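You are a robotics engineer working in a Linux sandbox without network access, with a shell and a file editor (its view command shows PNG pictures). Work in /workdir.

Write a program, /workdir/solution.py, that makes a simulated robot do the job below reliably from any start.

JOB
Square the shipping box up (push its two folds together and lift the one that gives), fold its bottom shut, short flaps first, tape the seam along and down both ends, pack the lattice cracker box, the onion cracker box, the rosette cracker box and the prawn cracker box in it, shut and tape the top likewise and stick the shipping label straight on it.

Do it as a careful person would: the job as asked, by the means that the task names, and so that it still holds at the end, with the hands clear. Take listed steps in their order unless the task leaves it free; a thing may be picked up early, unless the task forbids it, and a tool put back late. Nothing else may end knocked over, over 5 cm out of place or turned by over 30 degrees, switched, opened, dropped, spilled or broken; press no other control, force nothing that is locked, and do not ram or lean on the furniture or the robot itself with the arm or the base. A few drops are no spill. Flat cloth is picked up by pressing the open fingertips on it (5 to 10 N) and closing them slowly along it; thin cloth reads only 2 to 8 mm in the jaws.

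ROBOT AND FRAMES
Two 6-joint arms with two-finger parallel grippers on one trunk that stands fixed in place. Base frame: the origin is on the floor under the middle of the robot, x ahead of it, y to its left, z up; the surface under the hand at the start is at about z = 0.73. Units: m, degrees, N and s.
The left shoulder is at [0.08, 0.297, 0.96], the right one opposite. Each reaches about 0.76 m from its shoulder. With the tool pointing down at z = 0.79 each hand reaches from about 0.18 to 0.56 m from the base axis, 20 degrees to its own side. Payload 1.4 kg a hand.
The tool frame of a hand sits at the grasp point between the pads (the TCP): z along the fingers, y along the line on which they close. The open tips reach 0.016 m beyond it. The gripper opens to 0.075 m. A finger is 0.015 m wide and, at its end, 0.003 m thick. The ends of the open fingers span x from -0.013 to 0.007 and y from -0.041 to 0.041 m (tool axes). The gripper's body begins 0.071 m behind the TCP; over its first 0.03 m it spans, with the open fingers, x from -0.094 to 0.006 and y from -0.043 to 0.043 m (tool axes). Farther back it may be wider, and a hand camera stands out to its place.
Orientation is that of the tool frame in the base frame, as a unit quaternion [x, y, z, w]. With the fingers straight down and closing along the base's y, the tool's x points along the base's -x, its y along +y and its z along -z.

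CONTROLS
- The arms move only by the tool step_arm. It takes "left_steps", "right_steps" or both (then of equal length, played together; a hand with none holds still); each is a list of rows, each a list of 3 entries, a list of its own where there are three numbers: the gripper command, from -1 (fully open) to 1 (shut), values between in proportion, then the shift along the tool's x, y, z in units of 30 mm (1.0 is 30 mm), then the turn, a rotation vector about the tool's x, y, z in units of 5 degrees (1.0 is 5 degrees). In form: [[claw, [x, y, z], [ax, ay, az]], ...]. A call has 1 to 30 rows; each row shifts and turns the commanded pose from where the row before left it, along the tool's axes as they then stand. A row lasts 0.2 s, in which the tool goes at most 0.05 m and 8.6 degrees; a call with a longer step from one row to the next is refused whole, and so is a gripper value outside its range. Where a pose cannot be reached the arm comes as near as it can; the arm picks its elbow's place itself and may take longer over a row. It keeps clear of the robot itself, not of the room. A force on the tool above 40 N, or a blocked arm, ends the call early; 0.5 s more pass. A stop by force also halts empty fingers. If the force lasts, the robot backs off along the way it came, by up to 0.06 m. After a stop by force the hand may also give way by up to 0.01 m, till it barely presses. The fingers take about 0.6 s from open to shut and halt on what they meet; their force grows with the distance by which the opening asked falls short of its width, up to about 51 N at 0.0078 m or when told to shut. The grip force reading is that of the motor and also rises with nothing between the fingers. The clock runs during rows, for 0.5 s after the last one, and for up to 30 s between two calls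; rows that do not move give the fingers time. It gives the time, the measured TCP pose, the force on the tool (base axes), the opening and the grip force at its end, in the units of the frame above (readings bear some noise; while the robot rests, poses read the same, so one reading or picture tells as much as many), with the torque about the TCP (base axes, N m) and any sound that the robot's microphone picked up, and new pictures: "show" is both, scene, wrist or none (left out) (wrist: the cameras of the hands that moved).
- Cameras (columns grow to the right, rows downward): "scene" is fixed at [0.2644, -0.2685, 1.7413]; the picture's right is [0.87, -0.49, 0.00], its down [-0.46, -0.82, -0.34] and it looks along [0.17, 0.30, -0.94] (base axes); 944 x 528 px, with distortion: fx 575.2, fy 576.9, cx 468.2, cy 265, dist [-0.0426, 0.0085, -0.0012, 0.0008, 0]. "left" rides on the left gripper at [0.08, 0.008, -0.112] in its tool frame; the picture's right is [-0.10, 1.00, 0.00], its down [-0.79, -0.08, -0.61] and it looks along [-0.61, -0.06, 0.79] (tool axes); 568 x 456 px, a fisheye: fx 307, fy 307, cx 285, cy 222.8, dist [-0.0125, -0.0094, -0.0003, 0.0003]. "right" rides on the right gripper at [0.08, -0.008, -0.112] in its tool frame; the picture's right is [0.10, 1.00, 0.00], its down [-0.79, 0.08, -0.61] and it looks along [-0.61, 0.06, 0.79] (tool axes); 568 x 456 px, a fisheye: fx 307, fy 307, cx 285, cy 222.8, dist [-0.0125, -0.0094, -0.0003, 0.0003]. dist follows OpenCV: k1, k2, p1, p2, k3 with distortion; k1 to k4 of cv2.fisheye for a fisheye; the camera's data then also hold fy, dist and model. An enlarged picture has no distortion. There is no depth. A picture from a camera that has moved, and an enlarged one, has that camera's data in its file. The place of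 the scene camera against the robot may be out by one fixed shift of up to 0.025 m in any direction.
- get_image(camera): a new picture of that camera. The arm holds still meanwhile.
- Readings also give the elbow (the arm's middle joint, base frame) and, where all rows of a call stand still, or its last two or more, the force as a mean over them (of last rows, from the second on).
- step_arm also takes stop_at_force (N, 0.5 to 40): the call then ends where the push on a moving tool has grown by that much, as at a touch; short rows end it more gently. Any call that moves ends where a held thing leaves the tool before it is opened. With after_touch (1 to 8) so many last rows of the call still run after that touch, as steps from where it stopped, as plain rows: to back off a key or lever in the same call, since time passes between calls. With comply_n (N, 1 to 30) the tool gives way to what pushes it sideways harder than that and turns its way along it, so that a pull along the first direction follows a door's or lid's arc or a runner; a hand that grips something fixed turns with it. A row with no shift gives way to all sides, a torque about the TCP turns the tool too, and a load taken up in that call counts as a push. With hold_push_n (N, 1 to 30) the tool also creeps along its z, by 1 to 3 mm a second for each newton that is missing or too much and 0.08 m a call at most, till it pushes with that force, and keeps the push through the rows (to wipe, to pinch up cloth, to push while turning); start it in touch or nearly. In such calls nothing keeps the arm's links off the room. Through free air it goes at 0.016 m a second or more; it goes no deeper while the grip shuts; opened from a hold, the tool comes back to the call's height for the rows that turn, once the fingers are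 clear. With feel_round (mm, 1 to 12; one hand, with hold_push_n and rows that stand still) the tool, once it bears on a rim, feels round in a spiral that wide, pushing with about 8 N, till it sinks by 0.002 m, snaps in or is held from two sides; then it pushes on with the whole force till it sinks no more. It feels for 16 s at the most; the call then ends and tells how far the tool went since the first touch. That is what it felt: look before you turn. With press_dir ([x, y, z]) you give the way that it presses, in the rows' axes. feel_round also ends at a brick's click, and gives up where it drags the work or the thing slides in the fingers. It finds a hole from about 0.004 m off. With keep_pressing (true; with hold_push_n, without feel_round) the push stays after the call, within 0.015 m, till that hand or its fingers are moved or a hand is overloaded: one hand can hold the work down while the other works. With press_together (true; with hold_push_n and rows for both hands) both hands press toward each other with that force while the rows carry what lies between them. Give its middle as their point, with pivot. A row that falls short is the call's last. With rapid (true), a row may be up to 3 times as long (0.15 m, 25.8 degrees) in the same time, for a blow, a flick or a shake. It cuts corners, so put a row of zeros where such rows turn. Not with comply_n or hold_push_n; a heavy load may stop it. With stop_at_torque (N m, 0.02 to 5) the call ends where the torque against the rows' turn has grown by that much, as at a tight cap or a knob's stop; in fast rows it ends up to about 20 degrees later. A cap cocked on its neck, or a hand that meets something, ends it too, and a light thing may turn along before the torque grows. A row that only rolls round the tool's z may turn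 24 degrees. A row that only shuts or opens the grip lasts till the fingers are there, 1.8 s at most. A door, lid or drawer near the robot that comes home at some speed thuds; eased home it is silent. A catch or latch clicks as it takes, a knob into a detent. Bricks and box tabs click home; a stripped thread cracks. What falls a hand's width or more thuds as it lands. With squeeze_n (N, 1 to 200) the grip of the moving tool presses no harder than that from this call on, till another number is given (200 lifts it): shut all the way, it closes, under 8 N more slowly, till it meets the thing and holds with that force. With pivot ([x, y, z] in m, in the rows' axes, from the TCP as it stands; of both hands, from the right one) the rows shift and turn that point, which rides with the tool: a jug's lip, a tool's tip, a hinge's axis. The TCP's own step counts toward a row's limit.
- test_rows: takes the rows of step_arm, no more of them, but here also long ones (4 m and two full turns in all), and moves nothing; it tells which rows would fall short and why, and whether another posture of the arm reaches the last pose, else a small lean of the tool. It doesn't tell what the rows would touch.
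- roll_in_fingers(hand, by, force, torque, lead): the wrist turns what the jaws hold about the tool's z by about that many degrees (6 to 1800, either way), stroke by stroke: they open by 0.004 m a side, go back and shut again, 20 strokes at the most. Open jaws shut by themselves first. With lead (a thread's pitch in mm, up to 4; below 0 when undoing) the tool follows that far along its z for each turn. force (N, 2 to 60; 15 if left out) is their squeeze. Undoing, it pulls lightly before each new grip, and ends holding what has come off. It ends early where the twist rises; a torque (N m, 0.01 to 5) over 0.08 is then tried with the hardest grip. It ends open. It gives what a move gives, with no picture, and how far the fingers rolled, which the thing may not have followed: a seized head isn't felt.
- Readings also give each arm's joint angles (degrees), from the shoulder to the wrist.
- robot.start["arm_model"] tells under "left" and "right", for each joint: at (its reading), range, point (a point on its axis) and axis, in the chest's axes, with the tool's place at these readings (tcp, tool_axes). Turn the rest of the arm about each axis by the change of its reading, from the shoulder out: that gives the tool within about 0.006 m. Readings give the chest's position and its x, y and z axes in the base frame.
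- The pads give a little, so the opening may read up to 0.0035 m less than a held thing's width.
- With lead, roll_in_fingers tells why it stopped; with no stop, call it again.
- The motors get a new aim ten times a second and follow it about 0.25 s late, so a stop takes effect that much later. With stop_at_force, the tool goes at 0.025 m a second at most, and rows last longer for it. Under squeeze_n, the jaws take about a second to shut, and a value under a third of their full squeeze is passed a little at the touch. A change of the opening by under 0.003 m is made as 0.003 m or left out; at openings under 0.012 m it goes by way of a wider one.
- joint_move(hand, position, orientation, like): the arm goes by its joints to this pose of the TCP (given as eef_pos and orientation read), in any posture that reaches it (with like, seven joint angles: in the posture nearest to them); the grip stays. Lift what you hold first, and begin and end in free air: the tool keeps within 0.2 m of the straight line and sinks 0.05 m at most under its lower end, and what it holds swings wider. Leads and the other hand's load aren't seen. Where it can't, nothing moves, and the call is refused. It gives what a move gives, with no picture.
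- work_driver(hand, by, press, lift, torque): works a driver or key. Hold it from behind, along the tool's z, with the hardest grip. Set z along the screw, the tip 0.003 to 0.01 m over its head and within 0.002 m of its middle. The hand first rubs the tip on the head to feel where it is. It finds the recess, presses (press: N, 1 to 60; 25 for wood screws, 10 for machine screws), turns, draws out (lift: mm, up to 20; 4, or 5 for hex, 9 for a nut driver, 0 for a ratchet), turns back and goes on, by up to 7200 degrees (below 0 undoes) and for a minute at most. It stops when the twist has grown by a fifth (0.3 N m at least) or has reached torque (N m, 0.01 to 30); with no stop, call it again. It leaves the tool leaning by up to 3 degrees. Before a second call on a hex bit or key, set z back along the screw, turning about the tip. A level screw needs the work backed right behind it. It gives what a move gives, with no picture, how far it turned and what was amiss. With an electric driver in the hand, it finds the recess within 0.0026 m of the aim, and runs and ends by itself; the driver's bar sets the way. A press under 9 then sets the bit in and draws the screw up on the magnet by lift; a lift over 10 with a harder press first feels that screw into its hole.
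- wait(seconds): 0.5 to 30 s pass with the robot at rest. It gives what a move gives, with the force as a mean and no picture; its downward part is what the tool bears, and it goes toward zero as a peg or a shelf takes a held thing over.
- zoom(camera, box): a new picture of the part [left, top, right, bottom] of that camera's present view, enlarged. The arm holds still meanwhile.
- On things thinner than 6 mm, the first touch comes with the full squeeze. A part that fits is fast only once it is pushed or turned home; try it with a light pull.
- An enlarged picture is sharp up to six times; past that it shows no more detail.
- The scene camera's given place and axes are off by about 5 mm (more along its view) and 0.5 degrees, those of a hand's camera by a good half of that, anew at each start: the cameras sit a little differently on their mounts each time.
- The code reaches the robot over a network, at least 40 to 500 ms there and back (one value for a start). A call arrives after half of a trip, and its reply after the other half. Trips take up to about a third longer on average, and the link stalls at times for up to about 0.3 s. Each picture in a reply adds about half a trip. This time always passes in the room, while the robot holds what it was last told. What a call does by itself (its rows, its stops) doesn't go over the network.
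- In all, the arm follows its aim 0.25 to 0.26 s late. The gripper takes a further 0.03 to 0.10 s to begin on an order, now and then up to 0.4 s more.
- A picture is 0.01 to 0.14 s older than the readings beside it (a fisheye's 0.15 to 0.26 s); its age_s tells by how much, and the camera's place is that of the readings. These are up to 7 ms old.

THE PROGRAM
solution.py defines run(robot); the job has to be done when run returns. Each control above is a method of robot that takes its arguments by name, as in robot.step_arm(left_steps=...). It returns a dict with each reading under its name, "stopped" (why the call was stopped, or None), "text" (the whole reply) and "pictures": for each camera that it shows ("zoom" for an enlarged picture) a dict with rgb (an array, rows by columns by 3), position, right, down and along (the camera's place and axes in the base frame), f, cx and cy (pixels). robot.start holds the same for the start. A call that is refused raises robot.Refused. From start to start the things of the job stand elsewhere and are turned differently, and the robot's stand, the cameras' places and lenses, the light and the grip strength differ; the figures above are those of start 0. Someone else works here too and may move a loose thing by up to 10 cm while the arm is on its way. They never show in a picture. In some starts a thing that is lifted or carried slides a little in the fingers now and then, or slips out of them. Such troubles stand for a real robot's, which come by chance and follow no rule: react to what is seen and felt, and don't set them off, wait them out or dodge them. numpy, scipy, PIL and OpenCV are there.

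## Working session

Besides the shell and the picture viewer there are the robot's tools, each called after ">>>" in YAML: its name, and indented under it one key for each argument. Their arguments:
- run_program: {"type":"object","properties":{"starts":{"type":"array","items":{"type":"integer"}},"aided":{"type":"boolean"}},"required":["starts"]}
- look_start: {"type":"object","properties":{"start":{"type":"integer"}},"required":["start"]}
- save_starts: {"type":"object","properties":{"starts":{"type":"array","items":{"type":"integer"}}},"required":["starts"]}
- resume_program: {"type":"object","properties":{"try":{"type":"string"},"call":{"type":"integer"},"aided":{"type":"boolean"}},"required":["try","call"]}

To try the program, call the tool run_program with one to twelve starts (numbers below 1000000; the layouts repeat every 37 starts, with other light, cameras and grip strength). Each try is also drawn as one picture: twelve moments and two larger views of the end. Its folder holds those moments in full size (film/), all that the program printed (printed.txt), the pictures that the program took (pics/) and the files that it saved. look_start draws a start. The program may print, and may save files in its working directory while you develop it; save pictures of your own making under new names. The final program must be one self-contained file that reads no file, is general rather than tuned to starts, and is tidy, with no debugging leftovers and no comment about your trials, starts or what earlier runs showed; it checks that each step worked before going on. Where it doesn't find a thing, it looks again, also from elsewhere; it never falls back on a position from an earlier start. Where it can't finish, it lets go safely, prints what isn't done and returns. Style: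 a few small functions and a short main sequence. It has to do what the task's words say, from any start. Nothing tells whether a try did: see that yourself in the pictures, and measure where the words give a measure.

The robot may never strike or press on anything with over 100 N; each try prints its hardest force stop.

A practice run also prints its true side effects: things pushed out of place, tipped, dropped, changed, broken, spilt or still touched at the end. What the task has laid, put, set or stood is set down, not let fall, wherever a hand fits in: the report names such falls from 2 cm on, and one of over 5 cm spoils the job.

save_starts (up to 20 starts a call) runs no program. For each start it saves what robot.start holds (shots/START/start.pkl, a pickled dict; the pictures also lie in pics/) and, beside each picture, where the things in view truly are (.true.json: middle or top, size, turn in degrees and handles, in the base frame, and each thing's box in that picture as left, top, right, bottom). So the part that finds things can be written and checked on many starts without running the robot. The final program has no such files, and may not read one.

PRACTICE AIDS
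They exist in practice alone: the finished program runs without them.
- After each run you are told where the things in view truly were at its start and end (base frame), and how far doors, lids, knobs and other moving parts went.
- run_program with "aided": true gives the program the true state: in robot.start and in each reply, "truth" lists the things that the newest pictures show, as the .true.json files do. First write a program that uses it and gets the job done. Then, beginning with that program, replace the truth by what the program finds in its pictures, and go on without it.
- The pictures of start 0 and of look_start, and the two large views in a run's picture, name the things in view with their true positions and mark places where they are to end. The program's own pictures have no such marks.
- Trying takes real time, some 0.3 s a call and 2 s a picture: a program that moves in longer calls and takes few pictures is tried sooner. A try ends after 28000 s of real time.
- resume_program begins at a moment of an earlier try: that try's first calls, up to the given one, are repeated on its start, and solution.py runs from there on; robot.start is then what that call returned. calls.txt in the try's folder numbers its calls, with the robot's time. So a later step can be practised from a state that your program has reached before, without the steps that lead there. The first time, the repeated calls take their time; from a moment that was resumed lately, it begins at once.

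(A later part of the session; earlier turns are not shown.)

```bash
cd /workdir/src && cat a_geometry.py b_arms.py
```

```text
"""Squares up a shipping box, closes and tapes its bottom, packs it, closes and tapes its top and labels it.

Lengths are in metres, angles in degrees, and poses are 4 x 4 matrices in the base frame. In the box's own
frames x runs along the seam, from its left end to its right end, and y points away from the robot.
"""
import copy
import itertools
import re

import cv2
import numpy as np
from scipy.optimize import least_squares
from scipy.spatial.transform import Rotation

X, Y, Z = EYE = np.eye(3)
TABLE = 0.73
OPEN = 0.075
RANDOM = np.random.default_rng(0)


class Trouble(Exception):
    """A step did not have the effect that it should have."""


def check(condition, complaint):
    if not condition:
        raise Trouble(complaint)


def succeeds(action, subject):
    subject.rig.stops = 0
    try:
        action(subject)
    except Exception as trouble:
        print("Trouble in %s: %s" % (action.__name__, trouble))
        return False
    return True


# ---------------------------------------------------------------- geometry

def length(v):
    return np.sqrt(np.einsum("...i,...i", v, v))


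def unit(v):
    return np.asarray(v, float) / length(v)[..., None]


def grid(*axes):
    return np.stack(np.meshgrid(*axes, indexing="ij"), -1).reshape(-1, len(axes)).astype(float)


def spin(axis, angle):
    """Rotation about coordinate axis 0, 1 or 2; angle may be an array."""
    t, i, j = np.radians(angle), (axis + 1) % 3, (axis + 2) % 3
    R = np.zeros(np.shape(t) + (3, 3))
    R[..., axis, axis] = 1
    R[..., i, i] = R[..., j, j] = np.cos(t)
    R[..., j, i], R[..., i, j] = np.sin(t), -np.sin(t)
    return R


def toward(heading):
    return spin(2, heading)[..., 0]


def heading_of(T):
    return np.degrees(np.arctan2(T[..., 1, 0], T[..., 0, 0]))


def wrapped(angle, period=360):
    return (angle + period / 2) % period - period / 2


def pose(p=(0, 0, 0), R=EYE):
    T = np.zeros(np.broadcast_shapes(np.shape(p)[:-1], np.shape(R)[:-2]) + (4, 4))
    T[..., :3, :3], T[..., :3, 3], T[..., 3, 3] = R, p, 1
    return T


def level(spot, z):
    """The level frame at height z over a spot (x, y, heading)."""
    spot = np.asarray(spot, float)
    return pose(spot * [1, 1, 0] + z * Z, spin(2, spot[..., 2]))


def spot_of(T):
    return np.array([T[0, 3], T[1, 3], heading_of(T)])


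def shifted(T, d):
    return pose(T[..., :3, 3] + d, T[..., :3, :3])


def raised(T, dz):
    return shifted(T, dz * Z)


def backed(T, distance):
    return shifted(T, -distance * T[..., :3, 2])


def nudged(T, change):
    return pose(T[..., :3, 3] + change[..., 3:], Rotation.from_rotvec(change[..., :3], degrees=True).as_matrix() @ T[..., :3, :3])


def difference(A, B):
    """The change that nudges B into A."""
    turn = Rotation.from_matrix((A @ inverse(B))[..., :3, :3]).as_rotvec(degrees=True)
    return np.concatenate([turn, (A - B)[..., :3, 3]], -1)


def apart(A, B):
    """The distance between two poses, with six degrees counting as a centimetre."""
    change = difference(A, B)
    return length(change[3:]) + length(change[:3]) / 600


def blend(A, B, share):
    return nudged(A, share * difference(B, A))


def inverse(T):
    return np.linalg.inv(T)


def place(T, P):
    """A point, or rows of points, of the frame or frames T in the base frame."""
    if np.ndim(P) == 1:
        return T[..., :3, :3] @ P + T[..., :3, 3]
    return P @ np.swapaxes(T[..., :3, :3], -1, -2) + T[..., None, :3, 3]


def frame(z, x):
    y = unit(np.cross(z, x))
    return np.array([np.cross(y, unit(z)), y, unit(z)]).T


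def down(heading=0, pitch=0):
    """Fingers down, then swung by pitch toward the heading."""
    return spin(2, heading) @ spin(1, -np.asarray(pitch)) @ np.diag([-1., 1, -1])


def tip_at(p, R, x=-0.003):
    """The tool pose that has the end of the fingers, at x across their width, at p."""
    return pose(np.asarray(p) - R @ [x, 0, 0.016], R)


def goal_in(frames, goal):
    """A goal is a pose, or a pose and the force with which to push there; returns both in the base frame."""
    T, force = goal if isinstance(goal, tuple) else (goal, 0 * Z)
    return frames @ T, frames[..., :3, :3] @ force


def block_gap(centres, radii, block):
    """Distances of spheres from a block, which is a frame and three half sizes."""
    T, half = block
    d = np.abs(T[:3, :3].T @ centres.reshape(-1, 3).T - (T[:3, 3] @ T[:3, :3])[:, None]) - half[:, None]
    return (np.sqrt((np.maximum(d, 0) ** 2).sum(0)) + np.minimum(d.max(0), 0)).reshape(centres.shape[:-1]) - radii


# ---------------------------------------------------------------- the arms

LIMITS = np.array([[-148, -88, 28.8, -88, 2, -118], [148, 118, 175, 88, 178, 118]])
STIFFNESS = np.array([80, 80, 80, 10, 10, 10])
WRIST = np.array([0.044, 0, 0.1665])
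FINGER = [(0.003, 0.012, 0.004), (-0.009, 0.012, 0.004), (0.002, -0.025, 0.005), (-0.045, -0.025, 0.005),
          (0, -0.055, 0.007), (-0.07, -0.052, 0.006)]
PALM = [(x, y, -0.086, 0.016) for y in (-0.028, 0.028) for x in (-0.079, -0.044, -0.009)] + [
    (-0.044, 0, -0.122, 0.036), (-0.044, 0, -0.1665, 0.04), (0.03, 0, -0.122, 0.012), (0.085, 0, -0.118, 0.022)]
GUARD = np.array([(-0.04, 0, -0.069, 0.086), (0, -0.036, 0, 0.033), (0, 0.036, 0, 0.033), (0.085, 0, -0.127, 0.035), (-0.044, 0, -0.1665, 0.052)])
TRUNK = (pose((0, 0, 0.827)), np.array([0.144, 0.43, 0.025]))
STRAIGHT_EDGE, SLANTED_EDGE = 0.007, -0.013


class Arm:
    """One arm. Angles and poses are the true ones: what the motors read plus the offsets found by the camera."""

    def __init__(self, name, side):
        self.name, self.side = name, side
        self.axis = np.array([0.06, 0.3 * side, 0.96])
        self.offset, self.seat, self.lag, self.miss = np.zeros((4, 6))
        self.jaws = self.width = OPEN
        self.q = self.reading = self.aim = self.sent = self.camera = self.grip = self.adrift = None
        self.folded = np.array([5 if side > 0 else -65, -35, 110, 65, 90, 0.])
        self.carry(None)

    def carry(self, spheres, weight=0., centre=(0, 0, 0), tip=(0, 0, 0.016), name=None):
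        """Notes what the hand holds, and the point at which it pushes on things."""
        self.holds = name
        self.held = np.zeros((0, 4)) if spheres is None else np.array(spheres)
        self.weight, self.centre, self.tip = weight, np.array(centre), np.array(tip)

    @property
    def pose(self):
        return self.fk(self.q)

    @property
    def mount(self):
        return self.camera @ nudged(pose(), self.seat)

    def links(self, q):
        """The joints' places, their axes and the tool pose."""
        s, R, p, places, axes = self.side, EYE, self.axis, [], []
        chain = ((2, -s, (0.02, 0, 0)), (1, 1, (0, 0, 0.264)), (1, 1, (-0.06, 0, 0.245)),
                 (1, 1, (0, 0, 0.074)), (0, -s, (0, 0, 0)), (2, -s, WRIST))
        for i, (axis, sign, step) in enumerate(chain):
            R = R @ spin(axis, sign * (q[..., i] - 90 * (i == 4)))
            places.append(p + 0 * R[..., 0])
            axes.append(sign * R[..., axis])
            p = p + R @ step
        return np.stack(places, -2), np.stack(axes, -2), pose(p, R)

    def fk(self, q):
        return self.links(q)[2]

    def ik(self, T, least=0.):
        """Joint angles for a pose. Out of reach, the elbow keeps its least bend or, with none, runs on below its limit."""
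        R, angle = T[..., :3, :3], lambda y, x: np.degrees(np.arctan2(y, x))
        wrist = T[..., :3, 3] - R @ WRIST - self.axis
        swing = angle(wrist[..., 1], wrist[..., 0])
        M = spin(2, -swing) @ R
        pitch = (angle(M[..., 0, 2], M[..., 2, 2]) + 45) % 360 - 45
        yaw = np.degrees(np.arcsin(np.clip(-M[..., 1, 2], -1, 1)))
        M = spin(0, -yaw) @ spin(1, -pitch) @ M
        r = length(wrist[..., :2]) - 0.02 - 0.074 * np.sin(np.radians(pitch))
        z = wrist[..., 2] - 0.074 * np.cos(np.radians(pitch))
        a, b = 0.264, np.hypot(0.06, 0.245)
        cosine = (r * r + z * z - a * a - b * b) / (2 * a * b)
        cosine = np.minimum(cosine, np.cos(np.radians(least))) if least else cosine
        bend = np.arccos(np.clip(cosine, -1, 1))
        shoulder = angle(r, z) - angle(b * np.sin(bend), a + b * np.cos(bend))
        elbow = np.degrees(bend) + angle(0.06, 0.245)
        return np.stack([-self.side * swing, shoulder, elbow - 100 * np.maximum(cosine - 1, 0), pitch - shoulder - elbow,
                         90 - self.side * yaw, -self.side * angle(M[..., 1, 0], M[..., 0, 0])], -1)

    def margin(self, T, force=None):
        """Degrees that are left to the nearest joint limit; those of a nearly straight elbow count for less."""
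        q = (self.ik(T) if force is None else self.pushing(T, force)) - self.offset
        return np.minimum((q - LIMITS[0]) * [1, 1, 0.6, 1, 1, 1], LIMITS[1] - q).min(-1)

    def pushing(self, T, force):
        """The aim at which the soft joints bear the load and push with this force at pose T."""
        q = self.ik(T)
        places, axes, _ = self.links(q)
        moment = sum(np.cross(place(T, point)[..., None, :] - places, np.asarray(push)[..., None, :])
                     for push, point in ((force, self.tip), (self.weight * Z, self.centre)))
        return q + np.degrees((axes * moment).sum(-1) / STIFFNESS)

    def aim_for(self, T, force):
        """The pose to ask for; one much farther from the hand would count as a blocked arm."""
        q = self.ik(T)
        give = self.pushing(T, force) + self.lag - q
        return self.fk(q + give * 0.095 / max(length(self.fk(q + give)[:3, 3] - T[:3, 3]), 0.095))

    def nearest(self, T):
        """The nearest pose within the arm's length."""
        check(self.margin(T).min() > -35, "the %s hand cannot reach far enough" % self.name)
        return self.fk(self.ik(T, 10 + self.offset[2]))

    def as_read(self, T):
        """The nearest pose within the joints' limits, as the motors count it."""
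        return self.fk(np.clip(self.ik(self.nearest(T)) - self.offset, LIMITS[0] - [-1, -1, 5, -1, -1, -1], LIMITS[1] - 1))

    def leeway(self, T, places):
        """How far the hand is from where the controller stops it, near the trunk and the upper arm."""
        centres, shoulder = place(T, GUARD[:, :3]), places[..., 1:2, :]
        upper = places[..., 2:3, :] - shoulder
        along = np.clip(((centres - shoulder) * upper).sum(-1, keepdims=True) / 0.264 ** 2, 0, 1)
        return (np.minimum(block_gap(centres, 0, TRUNK), length(centres - shoulder - along * upper) - 0.027) - GUARD[:, 3]).min(-1)

    def spheres(self, T=None, width=None, links=None):
        """Centres and radii of spheres that cover the hand, the arm and what it holds."""
        T, y = self.pose if T is None else T, (self.width if width is None else width) / 2 + 0.002
        hand = np.vstack([[(x, s * y, z, r) for s in (-1, 1) for x, z, r in FINGER], PALM])
        places, axes, _ = links or self.links(self.ik(T))
        shoulder, elbow, knuckle, wrist = (places[..., i, :] for i in (1, 2, 3, 4))
        arm = [wrist + 0.07 * self.side * axes[..., 4, :], knuckle + 0.04 * self.side * axes[..., 4, :]]
        arm += [shoulder + k * (elbow - shoulder) for k in (0.3, 0.65, 1)]
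        arm += [elbow + k * (knuckle - elbow) for k in (0.25, 0.5, 0.75, 1)]
        centres = np.concatenate([place(T, hand[:, :3]), np.stack(arm, -2), place(T, self.held[:, :3])], -2)
        return centres, np.r_[hand[:, 3], [0.034] * 2, [0.045] * 3, [0.04] * 4, self.held[:, 3]]

    def clearance(self, T, blocks, width=None, other=None, floor=TABLE):
        """The least gap between the arm and the floor, the blocks, the trunk and the other arm's spheres."""
        links = self.links(self.ik(T))
        centres, radii = self.spheres(T, width, links)
        gap = np.minimum(centres[..., 2] - radii - floor, np.where(np.arange(len(radii)) > 30, block_gap(centres, radii, TRUNK), 1))
        for block in blocks:
            gap = np.minimum(gap, block_gap(centres, radii, block))
        for centre, radius in zip(*other or ((), ())):
            gap = np.minimum(gap, length(centres - centre) - radius - radii - 0.02)
        return np.minimum(gap.min(-1), self.leeway(T, links[0]) + 0.003)

    def ease(self, frames, goal, blocks, width=0.06, floor=TABLE - 0.04, least=-10):
        """For a goal in each of the frames, the joints' margin or, if that is less, the clearance in steps of 2 mm."""
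        T, force = goal_in(frames, goal)
        shape, score = T.shape[:-2], []
        T, force = T.reshape(-1, 4, 4), np.broadcast_to(force, shape + (3,)).reshape(-1, 3)
        for i in range(0, len(T), 1000):
            part = T[i:i + 1000]
            margin = self.margin(part, force[i:i + 1000] if self.weight or force.any() else None)
            near = margin > least
            margin[near] = np.minimum(margin[near], 500 * self.clearance(part[near], blocks, width, floor=floor))
            score += list(margin)
        return np.reshape(score, shape)

    def easiest(self, within, poses, blocks, width=0.06, floor=TABLE - 0.04, cost=0.):
        """The easiest of several poses in a frame, or the first that is easy enough, and its score."""
        score = self.ease(within, poses, blocks, width, floor)
        best = (np.minimum(score, 10) - cost).argmax()
        return poses[best], score[best]

    def route(self, goal, blocks, other):
        """Poses that lead to the goal by two via points of the joints, clear of the blocks and the other arm."""
        ends = self.nearest(np.array([self.aim, goal]))
        first, last = self.ik(ends)
        width, share = max(self.width, self.jaws), np.linspace(0, 1, 13)[1:, None]
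        room = self.clearance(ends, blocks, width, other) - 0.003

        def cost(vias):
            knots = np.concatenate([np.tile(first, (len(vias), 1, 1)), vias, np.tile(last, (len(vias), 1, 1))], 1)
            T = self.fk((knots[:, :-1, None] * (1 - share) + knots[:, 1:, None] * share).reshape(len(vias), -1, 6))
            P = T[..., :3, 3]
            need = np.minimum(0.035, (room + 0.3 * length(P[:, :, None] - ends[:, :3, 3])).min(-1))
            lack = np.maximum(need - self.clearance(T, blocks, width, other), 0).max(1)
            way = length(np.diff(P, axis=1)).sum(1) + np.abs(np.diff(knots, axis=1)).max(-1).sum(1) / 400
            return 100 * lack + way, lack

        vias, spare = np.array([[first + (last - first) * k / 3 for k in (1, 2)]]), np.array([6, 6, 6, 6, 22, 6])
        costs, lack = cost(vias)
        for count, spread in enumerate((30, 30, 15, 15, 8, 40, 20, 10)):
            if lack[costs.argmin()] < (0.004 if count > 4 else 1e-6 if count == 0 else -1):
                break
            noise = RANDOM.normal(size=(60, 2, 6)) * spread * [0.6, 0.7, 0.7, 1, 1, 1] * (np.arange(60) > 0)[:, None, None]
            vias = np.clip(vias[[costs.argmin()]] + noise, LIMITS[0] + self.offset + spare, LIMITS[1] + self.offset - spare)
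            costs, lack = cost(vias)
        knots = [first, *vias[costs.argmin()], last]
        return [self.fk(q) for a, b in zip(knots, knots[1:]) for q in np.linspace(a, b, max(5, int(np.abs(b - a).max() / 8)))[1:]]


def stepped(ways, speed, turn):
    """Cuts the arms' ways into equal numbers of steps; the first pose of a way is where it begins."""
    steps = {arm: [] for arm in ways}
    for i in range(max(map(len, ways.values())) - 1):
        legs = {arm: (way + way[-1:] * (i + 1))[i:i + 2] for arm, way in ways.items()}
        changes = [difference(*leg) for leg in legs.values()]
        count = int(np.ceil(max(max(length(d[:3]) / turn, length(d[3:]) / speed, 1e-3) for d in changes)))
        for arm, leg in legs.items():
            steps[arm] += [blend(*leg, (k + 1) / count) for k in range(count)]
    return steps


class Rig:
    """Moves the two arms."""

    def __init__(self, robot):
        self.robot, self.heard, self.stops = robot, "", 0
        self.left, self.right = self.arms = Arm("left", 1), Arm("right", -1)
        self.read(robot.start)
        for arm in self.arms:
            arm.aim = arm.sent = arm.pose
            arm.camera = inverse(arm.pose) @ camera_pose(robot.start["pictures"][arm.name])

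    def other(self, arm):
        return self.left if arm is self.right else self.right

    def read(self, reply):
        self.heard += " " + str(reply.get("heard") or "")
        for arm in self.arms:
            arm.reading = pose(reply[arm.name + "_eef_pos"], Rotation.from_quat(reply[arm.name + "_orientation"]).as_matrix())
            arm.q, arm.width = arm.ik(arm.reading) + arm.offset, reply[arm.name + "_grip_width"]

    def play(self, ways, speed=0.03, turn=6, hold=0, **options):
        """Takes the arms' aims through the poses of their ways, together; a stop by force ends that."""
        aims = stepped({arm: [arm.aim] + way for arm, way in ways.items()}, speed, turn)
        ways = {arm: list(arm.as_read(np.array(way + way[-1:] * hold))) for arm, way in aims.items()}
        while any(ways.values()):
            ways = stepped({arm: [arm.sent] + way for arm, way in ways.items()}, 0.049, 8.5)
            for arm in ways:
                arm.aim = aims[arm][-1]
            stopped, done = self.send({arm: way[:30] for arm, way in ways.items()}, options), 30
            if stopped and "left the tool" not in stopped:
                self.stops += 1
                check(self.stops < 16, "the arms keep running into things")
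                break
            if stopped:
                done = 1 + np.argmin(sum(length(np.array(way[:30])[:, :3, 3] - arm.sent[:3, 3]) for arm, way in ways.items()))
            ways = {arm: way[done:] for arm, way in ways.items()}
        for arm in self.arms:
            if arm not in aims and arm.adrift and apart(arm.sent, arm.as_read(arm.aim)) > 0.02:
                self.play({arm: [arm.aim]})

    def send(self, ways, options):
        """One call of step_arm; returns why it was stopped, if it was. A stop sets both arms' commands to where they are."""
        steps = {}
        for arm, way in ways.items():
            D = inverse(np.array([arm.sent] + way[:-1])) @ way
            turns = Rotation.from_matrix(D[:, :3, :3]).as_rotvec(degrees=True)
            steps[arm.name + "_steps"] = [[1 - 2 * arm.jaws / OPEN, list(d / 0.03), list(w / 5)] for d, w in zip(D[:, :3, 3], turns)]
        try:
            reply = self.robot.step_arm(**steps, **options)
        except self.robot.Refused as refusal:
            raise Trouble("a move was refused: %s" % refusal)
        self.read(reply)
        for arm in self.arms:
            arm.sent = ways.get(arm, [arm.sent])[-1]
            if reply["stopped"] or arm.name + " hand out of reach" in reply["text"]:
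                arm.sent, arm.adrift, arm.lag = arm.reading, True, np.zeros(6)
                arm.aim = arm.pose if arm in ways else arm.aim
        return reply["stopped"]

    def go(self, goals, within=pose(), learn=0., slack=0.04, touching=(), **options):
        """Moves through one goal or a list of goals for each arm, and returns the larger miss.

        With learn, that share of the last miss is added to the aim, up to slack, to make up for the joints'
        friction. For an arm that is touching a surface, the miss along its push is left out of that.
        """
        ways, last = {}, {}
        for arm, way in goals.items():
            way = [goal_in(within, goal) for goal in (way if isinstance(way, list) else [way])]
            way = [(arm.nearest(T), force) for T, force in way]
            arm.lag = arm.lag + learn * arm.miss if learn else np.zeros(6)
            T, force = way[-1]
            aim = arm.fk(arm.ik(T) + arm.lag)
            if arm in touching:
                aim = shifted(aim, (place(T, arm.tip) - place(aim, arm.tip)) @ unit(force) * unit(force))
            share = slack / max(length(aim[:3, 3] - T[:3, 3]), slack)
            arm.lag = np.clip(share * (arm.ik(aim) - arm.ik(T)), -15, 15)
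            ways[arm], last[arm] = [arm.aim_for(*goal) for goal in way], way[-1]
        self.play(ways, **options)
        errors = []
        for arm, (T, force) in last.items():
            error = place(T, arm.tip) - place(arm.pose, arm.tip)
            if arm in touching:
                depth = error @ unit(force) * unit(force)
                T, error = shifted(T, -depth), error - depth
            arm.miss = arm.ik(T) - arm.q
            errors.append(length(error))
        return max(errors)

    def settle(self, goals, within=pose(), tries=2, tolerance=0.005, learn=1., speed=0.012, **options):
        """Goes to the goals and corrects the aim until the hands are there."""
        for _ in range(tries):
            error = self.go(goals, within, learn, speed=speed, **options)
            if error < tolerance:
                break
        return error

    def grip(self, arm, width, rows=3, **options):
        arm.jaws = width
        self.play({arm: [arm.aim]}, hold=rows, **options)

    def transit(self, arm, goal, blocks, width=None, speed=0.04):
        """Goes to a pose in free air by a way that keeps clear of things."""
        arm.jaws = arm.jaws if width is None else width
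        for attempt in range(3):
            if attempt == 2 and not arm.holds:
                self.jump(arm, arm.fk(arm.folded))
            elif attempt or arm.adrift:
                self.jump(arm, arm.aim_for(arm.pose, 0 * Z))
            self.go({arm: arm.route(goal, blocks, self.other(arm).spheres())}, speed=speed, turn=speed * 180)
            if apart(arm.reading, arm.as_read(goal)) < 0.06:
                return
        raise Trouble("the %s hand did not get to where it was sent" % arm.name)

    def jump(self, arm, T):
        """Moves an arm by its joints: out of a posture in which it is stuck, or on the spot to have its command known again."""
        sent = arm.as_read(T)
        try:
            self.read(self.robot.joint_move(hand=arm.name, position=list(sent[:3, 3]), like=list(np.insert(arm.ik(sent), 2, 0)),
                                            orientation=list(Rotation.from_matrix(sent[:3, :3]).as_quat())))
            arm.sent, arm.aim, arm.adrift = sent, T, False
        except self.robot.Refused as refusal:
            print("A move was refused:", refusal)
```

```bash
cd /workdir/src && cat f_box.py
```

```text
# ---------------------------------------------------------------- the shipping box

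FOOTPRINT = grid((-0.11, -0.04, 0.04, 0.11), (-0.08, 0, 0.08), [0])
LEFT, RIGHT, NEAR, FAR = range(4)
BOTTOM_UP, TOP_UP = (dict(upper=np.full(4, angle), lower=np.full(4, 90 - angle)) for angle in (90., 0.))
RESTS = (pose(UPRIGHT * Z), pose(0.844 * Z, spin(1, -90)), pose(0.814 * Z, spin(0, 90)))
FOLDS = ((0, 0, 0, 0), (90, 0, 0, 0), (0, 90, 0, 0), (90, 90, 0, 50), (90, 45, 0, 15), (90, 90, 0, 0), (90, 90, 53, 53),
         (90, 90, 0, 30), (90, 90, 45, 30), (90, 90, 90, 90))


def skew(shear, wall):
    """From the middle of a sheared box to the frame that fits its near (-1) or far (1) wall."""
    return pose(0.081 * wall * (toward(shear) - Y))


def prised(shear):
    """From the frame of the flat box to that of the box that lies there opened a little."""
    return pose((-0.02, 0, 0)) @ LYING @ skew(2, -1) @ skew(shear, 1)


class Station:
    """Some work at the box: the height of its frame, the spot liked for it, the turns allowed and the hands' goals."""

    def __init__(self, scene, z, liked, turns, goals, outline=FOOTPRINT):
        self.scene, self.z, self.liked, self.turns, self.goals, self.outline = scene, z, liked, np.array(turns), goals, outline

    def rate(self, frames, but=(), least=-10):
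        """Scores frames by their room and by how easy the goals are.

        A goal may hold several poses, of which the easiest counts, or several stages of those.
        """
        blocks, score = self.scene.blocks("box", *but), self.scene.room(frames, self.outline, ("box",) + but)
        for arm, goal in self.goals:
            good = score > least
            score[good] = np.minimum(score[good], arm.ease(frames[good, None, None], goal, blocks, 0.04, least=least).min(1).max(1))
        return score

    def best(self, but=(), enough=14):
        """A frame at which the goals are easy, as near to the liked spot as may be, and its score."""
        spots = grid(np.arange(0.26, 0.6, 0.012), np.arange(-0.34, 0.12, 0.012), self.liked[2] + self.turns)
        costs, best = length((spots - self.liked) * [25, 25, 0.12]), (-np.inf, None, None)
        for part in np.array_split(costs.argsort(), 12):
            if enough - costs[part[0]] > best[0]:
                frames = level(spots[part], self.z)
                score = self.rate(frames, but, max(-15, best[0] + costs[part[0]]))
                best = max(best, *zip(np.minimum(score, enough) - costs[part], frames, score), key=lambda choice: choice[0])
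        return best[1:]


class Box:
    """The opened box: the frame of its middle, its shear, and the angles of its upper and lower flaps."""

    def __init__(self, scene, T, shear):
        self.scene, self.rig, self.T, self.shear = scene, scene.rig, T, shear
        self.upper, self.lower = np.zeros((2, 4))
        self.grip, self.taped, self.packed = None, False, []
        scene.box = self

    @property
    def empty(self):
        return self.lower.max() < 45

    @property
    def lying(self):
        return self.T[2, 2] < 0.7

    def wall(self, wall):
        return self.T @ skew(self.shear, wall)

    def faces(self):
        return carton(self.shear, self.upper, self.lower)

    def blocks(self):
        return [(pose(middle, frame(np.cross(a, b), a)), np.array([length(a), length(b), 0.002]))
                for middle, a, b in moved(self.T, self.faces())]

    def fit(self, views, lost, reach, shear, bend):
        """Fits the frame, the shear and the upper flaps to views; returns the share of the outline that shows.

        If the box is lost, it is sought first, turned by up to that angle.
        """
        if lost:
            spots = grid(*[np.arange(-0.14, 0.14, 0.013) * (1 + lost / 200)] * 2, range(-lost, lost + 1, 8)) + self.T[:3, 3] * [1, 1, 0]
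            spot = next(search(views, model((moved(pose(R=self.T[:3, :3]), self.faces()), "card")), self.T[2, 3], spots, 1))
            self.T, reach = level(spot, self.T[2, 3]) @ pose(R=self.T[:3, :3]), 0.02
        near = self.wall(-1)
        fit = Fit(lambda x: moved(nudged(near, x[:6]) @ skew(x[6], 1), carton(x[6], x[7:], self.lower)), ["card"] * 12,
                  np.r_[np.zeros(6), self.shear, self.upper],
                  np.r_[[5 if lost else 1] * 2, 400 * reach, reach, reach, 0.011 if lost else 0.003, shear, np.broadcast_to(bend, 4)], views, reach)
        self.shear, self.upper = fit.x[6], fit.x[7:]
        self.T = nudged(near, fit.x[:6] * [0, 0, 1, 1, 1, 0]) @ skew(self.shear, 1)
        return fit.share

    def look(self, reach=0.015, shear=2, bend=5, or_else=(), unlikely=(), searches=(0, 40)):
        """Corrects what is known of the box from pictures, and returns how far it is from where it was.

        or_else and unlikely list other states that it may be in.
        """
        views, before, tried = self.scene.views(self.T[:3, 3]), self.T, []
        for lost in searches:
            for doubt, state in [(0, {})] + [(0.03, state) for state in or_else] + [(0.12, state) for state in unlikely]:
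                box = copy.copy(self)
                vars(box).update(state)
                share = box.fit(views, lost, reach, shear, bend)
                area = sum(view.covered(box.blocks(), "card", before[:3, 3]) for view in views)
                tried.append((share + 40 * area - doubt - 0.04 * bool(lost), share, box))
            _, share, box = max(tried, key=lambda trial: trial[0])
            if share > (0.45 if lost else 0.58):
                vars(self).update(vars(box))
                return length(self.T[:3, 3] - before[:3, 3])
        raise Trouble("the box is not where it should be")

    def locate(self):
        """Finds the box anew, however it has come to lie, and how far its flaps are folded."""
        spots, states = [spot_of(self.T) + (0, 0, turn) for turn in (0, 180)], []
        if self.empty and not self.taped:
            plain = dict(upper=np.zeros(4))
            states += [dict(plain, T=level(spots[0], STANDING), shear=shear) for shear in (15, 42, 70, 90)]
            states += [dict(plain, T=level(spot, FLAT) @ prised(shear), shear=shear) for spot in spots for shear in (2, 25, 50, 80)]
        elif self.taped and not self.packed:
            states += [dict(BOTTOM_UP, T=level(spots[0], STANDING))]
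            states += [dict(TOP_UP, T=level(spot, 0) @ rest) for spot in spots for rest in RESTS]
        if not self.lying and self.shear > 52:
            states += [dict(upper=np.array(angles, float)) for angles in FOLDS[::3]]
        self.look(0.02, 8, 8, states, searches=[88])
        if not self.lying and self.shear > 52:
            self.look(0.015, 4, 12, [dict(upper=np.array(angles, float)) for angles in FOLDS])
        if self.lying and self.shear < 12:
            self.T, self.shear = lengthwise(self.scene.views(self.T[:3, 3]), level(spot_of(self.T), FLAT)) @ LYING, 2

    def take(self, arm, wall, grip):
        """Grips the near or far upper flap; grip gives the hand's pose for its side and the flap's angle."""
        def goal():
            return self.wall(wall) @ grip(arm.side, self.upper[FAR if wall > 0 else NEAR])

        for _ in range(4):
            away = self.way_off(arm, goal())
            self.scene.transit(arm, shifted(goal(), away), 0.06 if self.shear > 55 else 0.04)
            if self.look() > 0.02:
                continue
            self.rig.settle({arm: shifted(goal(), 0.6 * away)}, tries=1)
            self.rig.settle({arm: goal()})
            self.rig.grip(arm, 0, 4, squeeze_n=200)
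            if arm.width > 0.001:
                return self.hold(arm, wall)
            self.leave(arm)
        raise Trouble("the %s hand got no grip on the flap" % arm.name)

    def hold(self, arm, wall):
        self.grip = arm, wall, inverse(self.wall(wall)) @ arm.pose

    def bend(self, grip, angle):
        """Turns the flap that is held to this angle."""
        arm, wall, _ = self.grip
        flap = FAR if wall > 0 else NEAR
        held = arm.pose @ inverse(grip(arm.side, self.upper[flap]))
        for stage in np.linspace(self.upper[flap], angle, int(abs(angle - self.upper[flap]) / 20 + 1.6))[1:]:
            self.rig.settle({arm: grip(arm.side, stage)}, held)
            self.upper[flap] = stage
        self.hold(arm, wall)

    def leave(self, arm):
        self.grip = None if self.grip and self.grip[0] is arm else self.grip
        self.rig.grip(arm, 0.052, 2)
        self.rig.go({arm: shifted(arm.pose, self.way_off(arm, arm.pose))}, speed=0.02)

    def way_off(self, arm, T):
        """The shift that takes open fingers off a flap: back along them as far as the arm can, else out past its edge."""
        ways = np.array([(0.07, 0.035), (0.04, 0.05), (0.015, 0.06), (-0.005, 0.07)]) @ [-T[:3, 2], self.T[:3, 2]]
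        return arm.easiest(pose(), shifted(T, ways), self.scene.blocks("box"))[0][:3, 3] - T[:3, 3]

    def carry(self, goal, lift):
        """Takes the box by the flap that is held to a new frame, with its lowest edge lift above the table."""
        arm, wall, grip = self.grip
        grip, faces = skew(self.shear, wall) @ grip, self.faces()
        corners = (grid([1], (-1, 1), (-1, 1)) @ faces).reshape(-1, 3)
        way = [blend(self.T, goal, share) for share in np.linspace(0, 1, 7)]
        way = [raised(B, TABLE + lift - place(B, corners)[:, 2].min()) for B in way]
        arm.carry(None, 1.2, inverse(grip)[:3, 3])
        for stage in (way[:3], way[3:5], way[5:]):
            self.rig.go({arm: [B @ grip for B in stage]}, learn=0.6, speed=0.015, turn=5)
        arm.carry(None)
        self.rig.settle({arm: goal @ grip}, learn=0.6)
        check(arm.width > 0.001, "the box slipped out of the %s hand" % arm.name)
        self.T = goal


def next_slide(scene, F, goal, outline, points):
    """The best stage on the way from frame F to the goal, and the points at which the hands press for that."""
    rig, blocks = scene.rig, scene.blocks("box")
    way = spot_of(goal) - spot_of(F)
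    way[2] = wrapped(way[2])
    steps = np.vstack([way, grid(*[np.arange(-0.12, 0.13, 0.02)] * 2, range(-36, 37, 9))])
    frames = level(spot_of(F) + steps * np.linspace(0, 1, 4)[:, None, None], F[2, 3])
    room = scene.room(frames, outline, ("box",))
    fine = (room.min(0) > min(2, room[0, 0] - 3)) & (np.abs(steps) < (0.15, 0.15, 46)).all(1)
    for i in np.argsort(length((steps - way) * [1, 1, 0.003]) + ~fine)[:200]:
        P = place(frames[:, i], points)
        easy = [np.minimum(arm.ease(pose(), pressing(arm, P), blocks, 0.02).min(0), 10) for arm in rig.arms]
        score = np.minimum(easy[0][:, None], easy[1]) * ((P[:, :, None, 1] - P[:, None, :, 1]).min(0) > 0.115)
        if score.max() > 4:
            pair = np.unravel_index((score + 15 * length(points[:, None] - points) * (score > 4)).argmax(), score.shape)
            return frames[1:, i], dict(zip(rig.arms, points[list(pair)]))
    raise Trouble("the box cannot be slid to where it is needed")


def slide(box, station, points, lying=pose()):
    """Slides the flat or the closed box, under two pressing hands, to where the work at it is easy."""
    scene, rig = box.scene, box.rig
    goal, best = station.best(enough=12)

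    def hands(F, z=0., force=0.):
        return {arm: (raised(pressing(arm, place(F, point)), z), -force * Z) for arm, point in chosen.items()}

    for _ in range(7):
        F = box.T @ inverse(lying)
        if station.rate(F[None])[0] > min(7, best - 3) or apart(F, goal) < 0.018:
            return
        frames, chosen = next_slide(scene, F, goal, station.outline, points)
        for arm, (T, _) in hands(F, 0.015).items():
            scene.transit(arm, backed(T, 0.03), 0.02)
        if box.look(0.015, 0.1, 0.1) > 0.02:
            continue
        rig.go(hands(box.T @ inverse(lying), 0.015), speed=0.015)
        rig.go(hands(box.T @ inverse(lying), 0, 5), learn=0.6, touching=rig.arms, speed=0.007)
        for F in frames:
            rig.go(hands(F, 0, 5), learn=0.6, touching=rig.arms, speed=0.01)
        box.T = F @ lying
        for _ in range(4):
            box.look(0.025, 0.1, 0.1)
            lack = difference(frames[-1] @ lying, box.T)
            if apart(frames[-1] @ lying, box.T) < 0.01 or length(lack[3:]) > 0.05:
                break
            F = nudged(F, lack)
            rig.go(hands(F, 0, 5), learn=0.3, touching=rig.arms, speed=0.007)
            box.T = nudged(box.T, lack / 2)
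        rig.go({arm: [arm.pose, backed(arm.pose, 0.06)] for arm in rig.arms}, speed=0.015)
        box.look(0.02, 0.1, 0.1)


# ---------------------------------------------------------------- squaring up

FLAT_OUTLINE = grid(np.linspace(-0.19, 0.19, 7), np.linspace(-0.13, 0.13, 5), [0])


def opening_station(box):
    (left, right), (x, y, heading) = box.rig.arms, spot_of(box.T)
    goals = [(left, (at_fold(1, 0.214), 20 * X - 6 * Z)), (right, at_fold(-1, 0.22)), (right, shifted(at_fold(-1, 0.06), 0.16 * Z))]
    goals += [(left, prised(25) @ skew(25, 1) @ T) for T in SCOOP]
    return Station(box.scene, FLAT, (x, y, np.clip(wrapped(heading + 90), -20, 15) - 90), range(-42, 43, 6), goals, FLAT_OUTLINE)


def prise(box, first):
    """Pushes the flat box's two folds together and lifts the right one, so that the box stays a little open.

    The right fingertips try heights about the first: too low, the fold does not give; too high, they ride over it.
    """
    scene, rig, (left, right) = box.scene, box.rig, box.rig.arms
    F = box.T @ inverse(LYING)
    pin, pusher = (arm.easiest(F, at_fold(arm.side, 0.217), scene.blocks("box"), 0)[0] for arm in rig.arms)
    scene.transit(left, F @ raised(pin, 0.05), 0)
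    scene.transit(right, F @ raised(pusher, 0.05), 0)
    if box.look(0.015, 0.1, 0.1) > 0.02:
        return
    F = box.T @ inverse(LYING)
    rig.settle({left: raised(pin, 0.02), right: raised(pusher, 0.02)}, F)
    rig.go({left: raised(pin, -0.014), right: raised(pusher, -0.014)}, F, speed=0.005)
    pin, pusher = (pose((inverse(F) @ arm.pose)[:3, 3], T[:3, :3]) for arm, T in ((left, pin), (right, pusher)))

    def push(stages):
        """Stages are the force and the height of the right hand; returns how far that is from where it landed."""
        rig.go({left: [(pin, 0.9 * max(force, 3) * X - 6 * Z) for force, _ in stages],
                right: [(shifted(pusher, (x + 0.016 * (force == 0), 0, z)), -force * X) for force, z in stages]}, F, speed=0.01)
        return (inverse(F) @ right.pose - pusher)[[0, 2], 3]

    rig.go({left: [(pin, -6 * Z), (pin, 3 * X - 6 * Z)], right: [raised(pusher, 0.008), shifted(pusher, (-0.075, 0, 0.006))]}, F, speed=0.012)
    x, bias = (inverse(F) @ right.pose - pusher)[[0, 2], 3] - [0, 0.006]
    for height in np.maximum(first + np.array([0, -0.002, 0.002, -0.004, 0.001]), 0.001):
        for _ in range(4):
            reached, z = push([(0, height - bias), (4, height - bias)])
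            bias += z - height
            if abs(z - height) < 0.001:
                break
        x = reached
        if x - push([(10, height), (12, height + 0.025), (26, height + 0.03), (24, height + 0.07)])[0] > 0.025:
            arc = [shifted(pusher, (x - 0.162, 0, 0) + 0.162 * toward(angle)[[0, 2, 1]]) for angle in (55, 80, 60, 45, 28)]
            rig.go({left: (pin, 4 * X - 6 * Z), right: [(T, -4 * X) for T in arc[:2]] + arc[2:]}, F, speed=0.015)
            break
        push([(12, height), (0, height)])
    rig.go({left: [pin, shifted(pin, (-0.02, 0, 0.1))], right: shifted(inverse(F) @ right.pose, (0.03, 0, 0.05))}, F, speed=0.015)
    box.look(0.02, 6, 2, [dict(T=F @ prised(25), shear=25)])


def unfold(box):
    for height in (0.0065, 0.004, 0.002, 0.0055, 0.003):
        slide(box, opening_station(box), grid((-0.15, -0.08, 0.08, 0.15), (-0.08, 0, 0.08), [0.004]), LYING)
        prise(box, height)
        if box.shear > 12:
            return
        box.shear, box.upper, box.T = 2, np.zeros(4), level(spot_of(box.T), FLAT) @ LYING
    raise Trouble("the flat box would not open")


def standing_station(box):
    left = box.rig.left
    goals = [(left, raised(skew(42, 1) @ LIFTING_GRIP, z)) for z in (0, 0.05)] + [(left, skew(42, -1) @ near_grip(42)(1))]
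    return Station(box.scene, STANDING, (0.44, -0.08, -70), range(-30, 61, 10), goals, FOOTPRINT @ [X, toward(42), Z])


def stand_up(box):
    """Takes the lying box by the flap on top and stands it on its top flaps."""
    scene, rig, left = box.scene, box.rig, box.rig.left
    grip = LIFTING_GRIP
    goal = standing_station(box).best()[0]
    scene.watch(rig.right, min(goal, box.T, key=lambda T: T[1, 3]))
    for _ in range(3):
        scene.transit(left, raised(box.wall(1) @ SCOOP[0], 0.05), 0.064)
        if box.look(0.015, 4, 2) < 0.02:
            break
    for T in SCOOP[:2]:
        rig.settle({left: T}, box.wall(1))
    left.jaws = 0
    rig.go({left: SCOOP[2]}, box.wall(1), hold=5, squeeze_n=6)
    rig.go({left: SCOOP[3]}, box.wall(1), speed=0.012)
    rig.grip(left, 0, squeeze_n=200)
    check(left.width > 0.001, "the left hand got no grip on the flap")
    box.shear, box.grip = 42, (left, 1, grip)
    box.T = left.pose @ inverse(skew(42, 1) @ grip)
    box.carry(goal, 0.03)
    box.leave(left)
    box.look(0.02, 10)


def square(box):
    """Bends the walls' creases past square, so that they spring back by little."""
    rig, (left, right), B = box.rig, box.rig.arms, box.wall(-1)
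    held, start = inverse(B) @ left.pose, shifted(on_right_wall(box.shear), 0.05 * X)
    lifted = [raised(on_right_wall(shear), 0.025) for shear in (60, 85, 100, 114, 95, 75, 60)]
    box.scene.transit(right, B @ raised(start, 0.025), 0)
    rig.settle({left: raised(held, 0.025)}, B)
    rig.go({right: lifted[:3]}, B, speed=0.015)
    rig.settle({left: raised(held, 0.025), right: lifted[3]}, B)
    rig.go({left: raised(held, 0.025), right: lifted[4:]}, B, speed=0.015)
    rig.settle({left: raised(held, -0.003), right: shifted(lifted[-1], 0.03 * X)}, B)
    box.shear, box.T = 68, B @ skew(68, 1)
    box.look(0.015, 8)
    check(box.shear > 52, "the box did not stay square")
```

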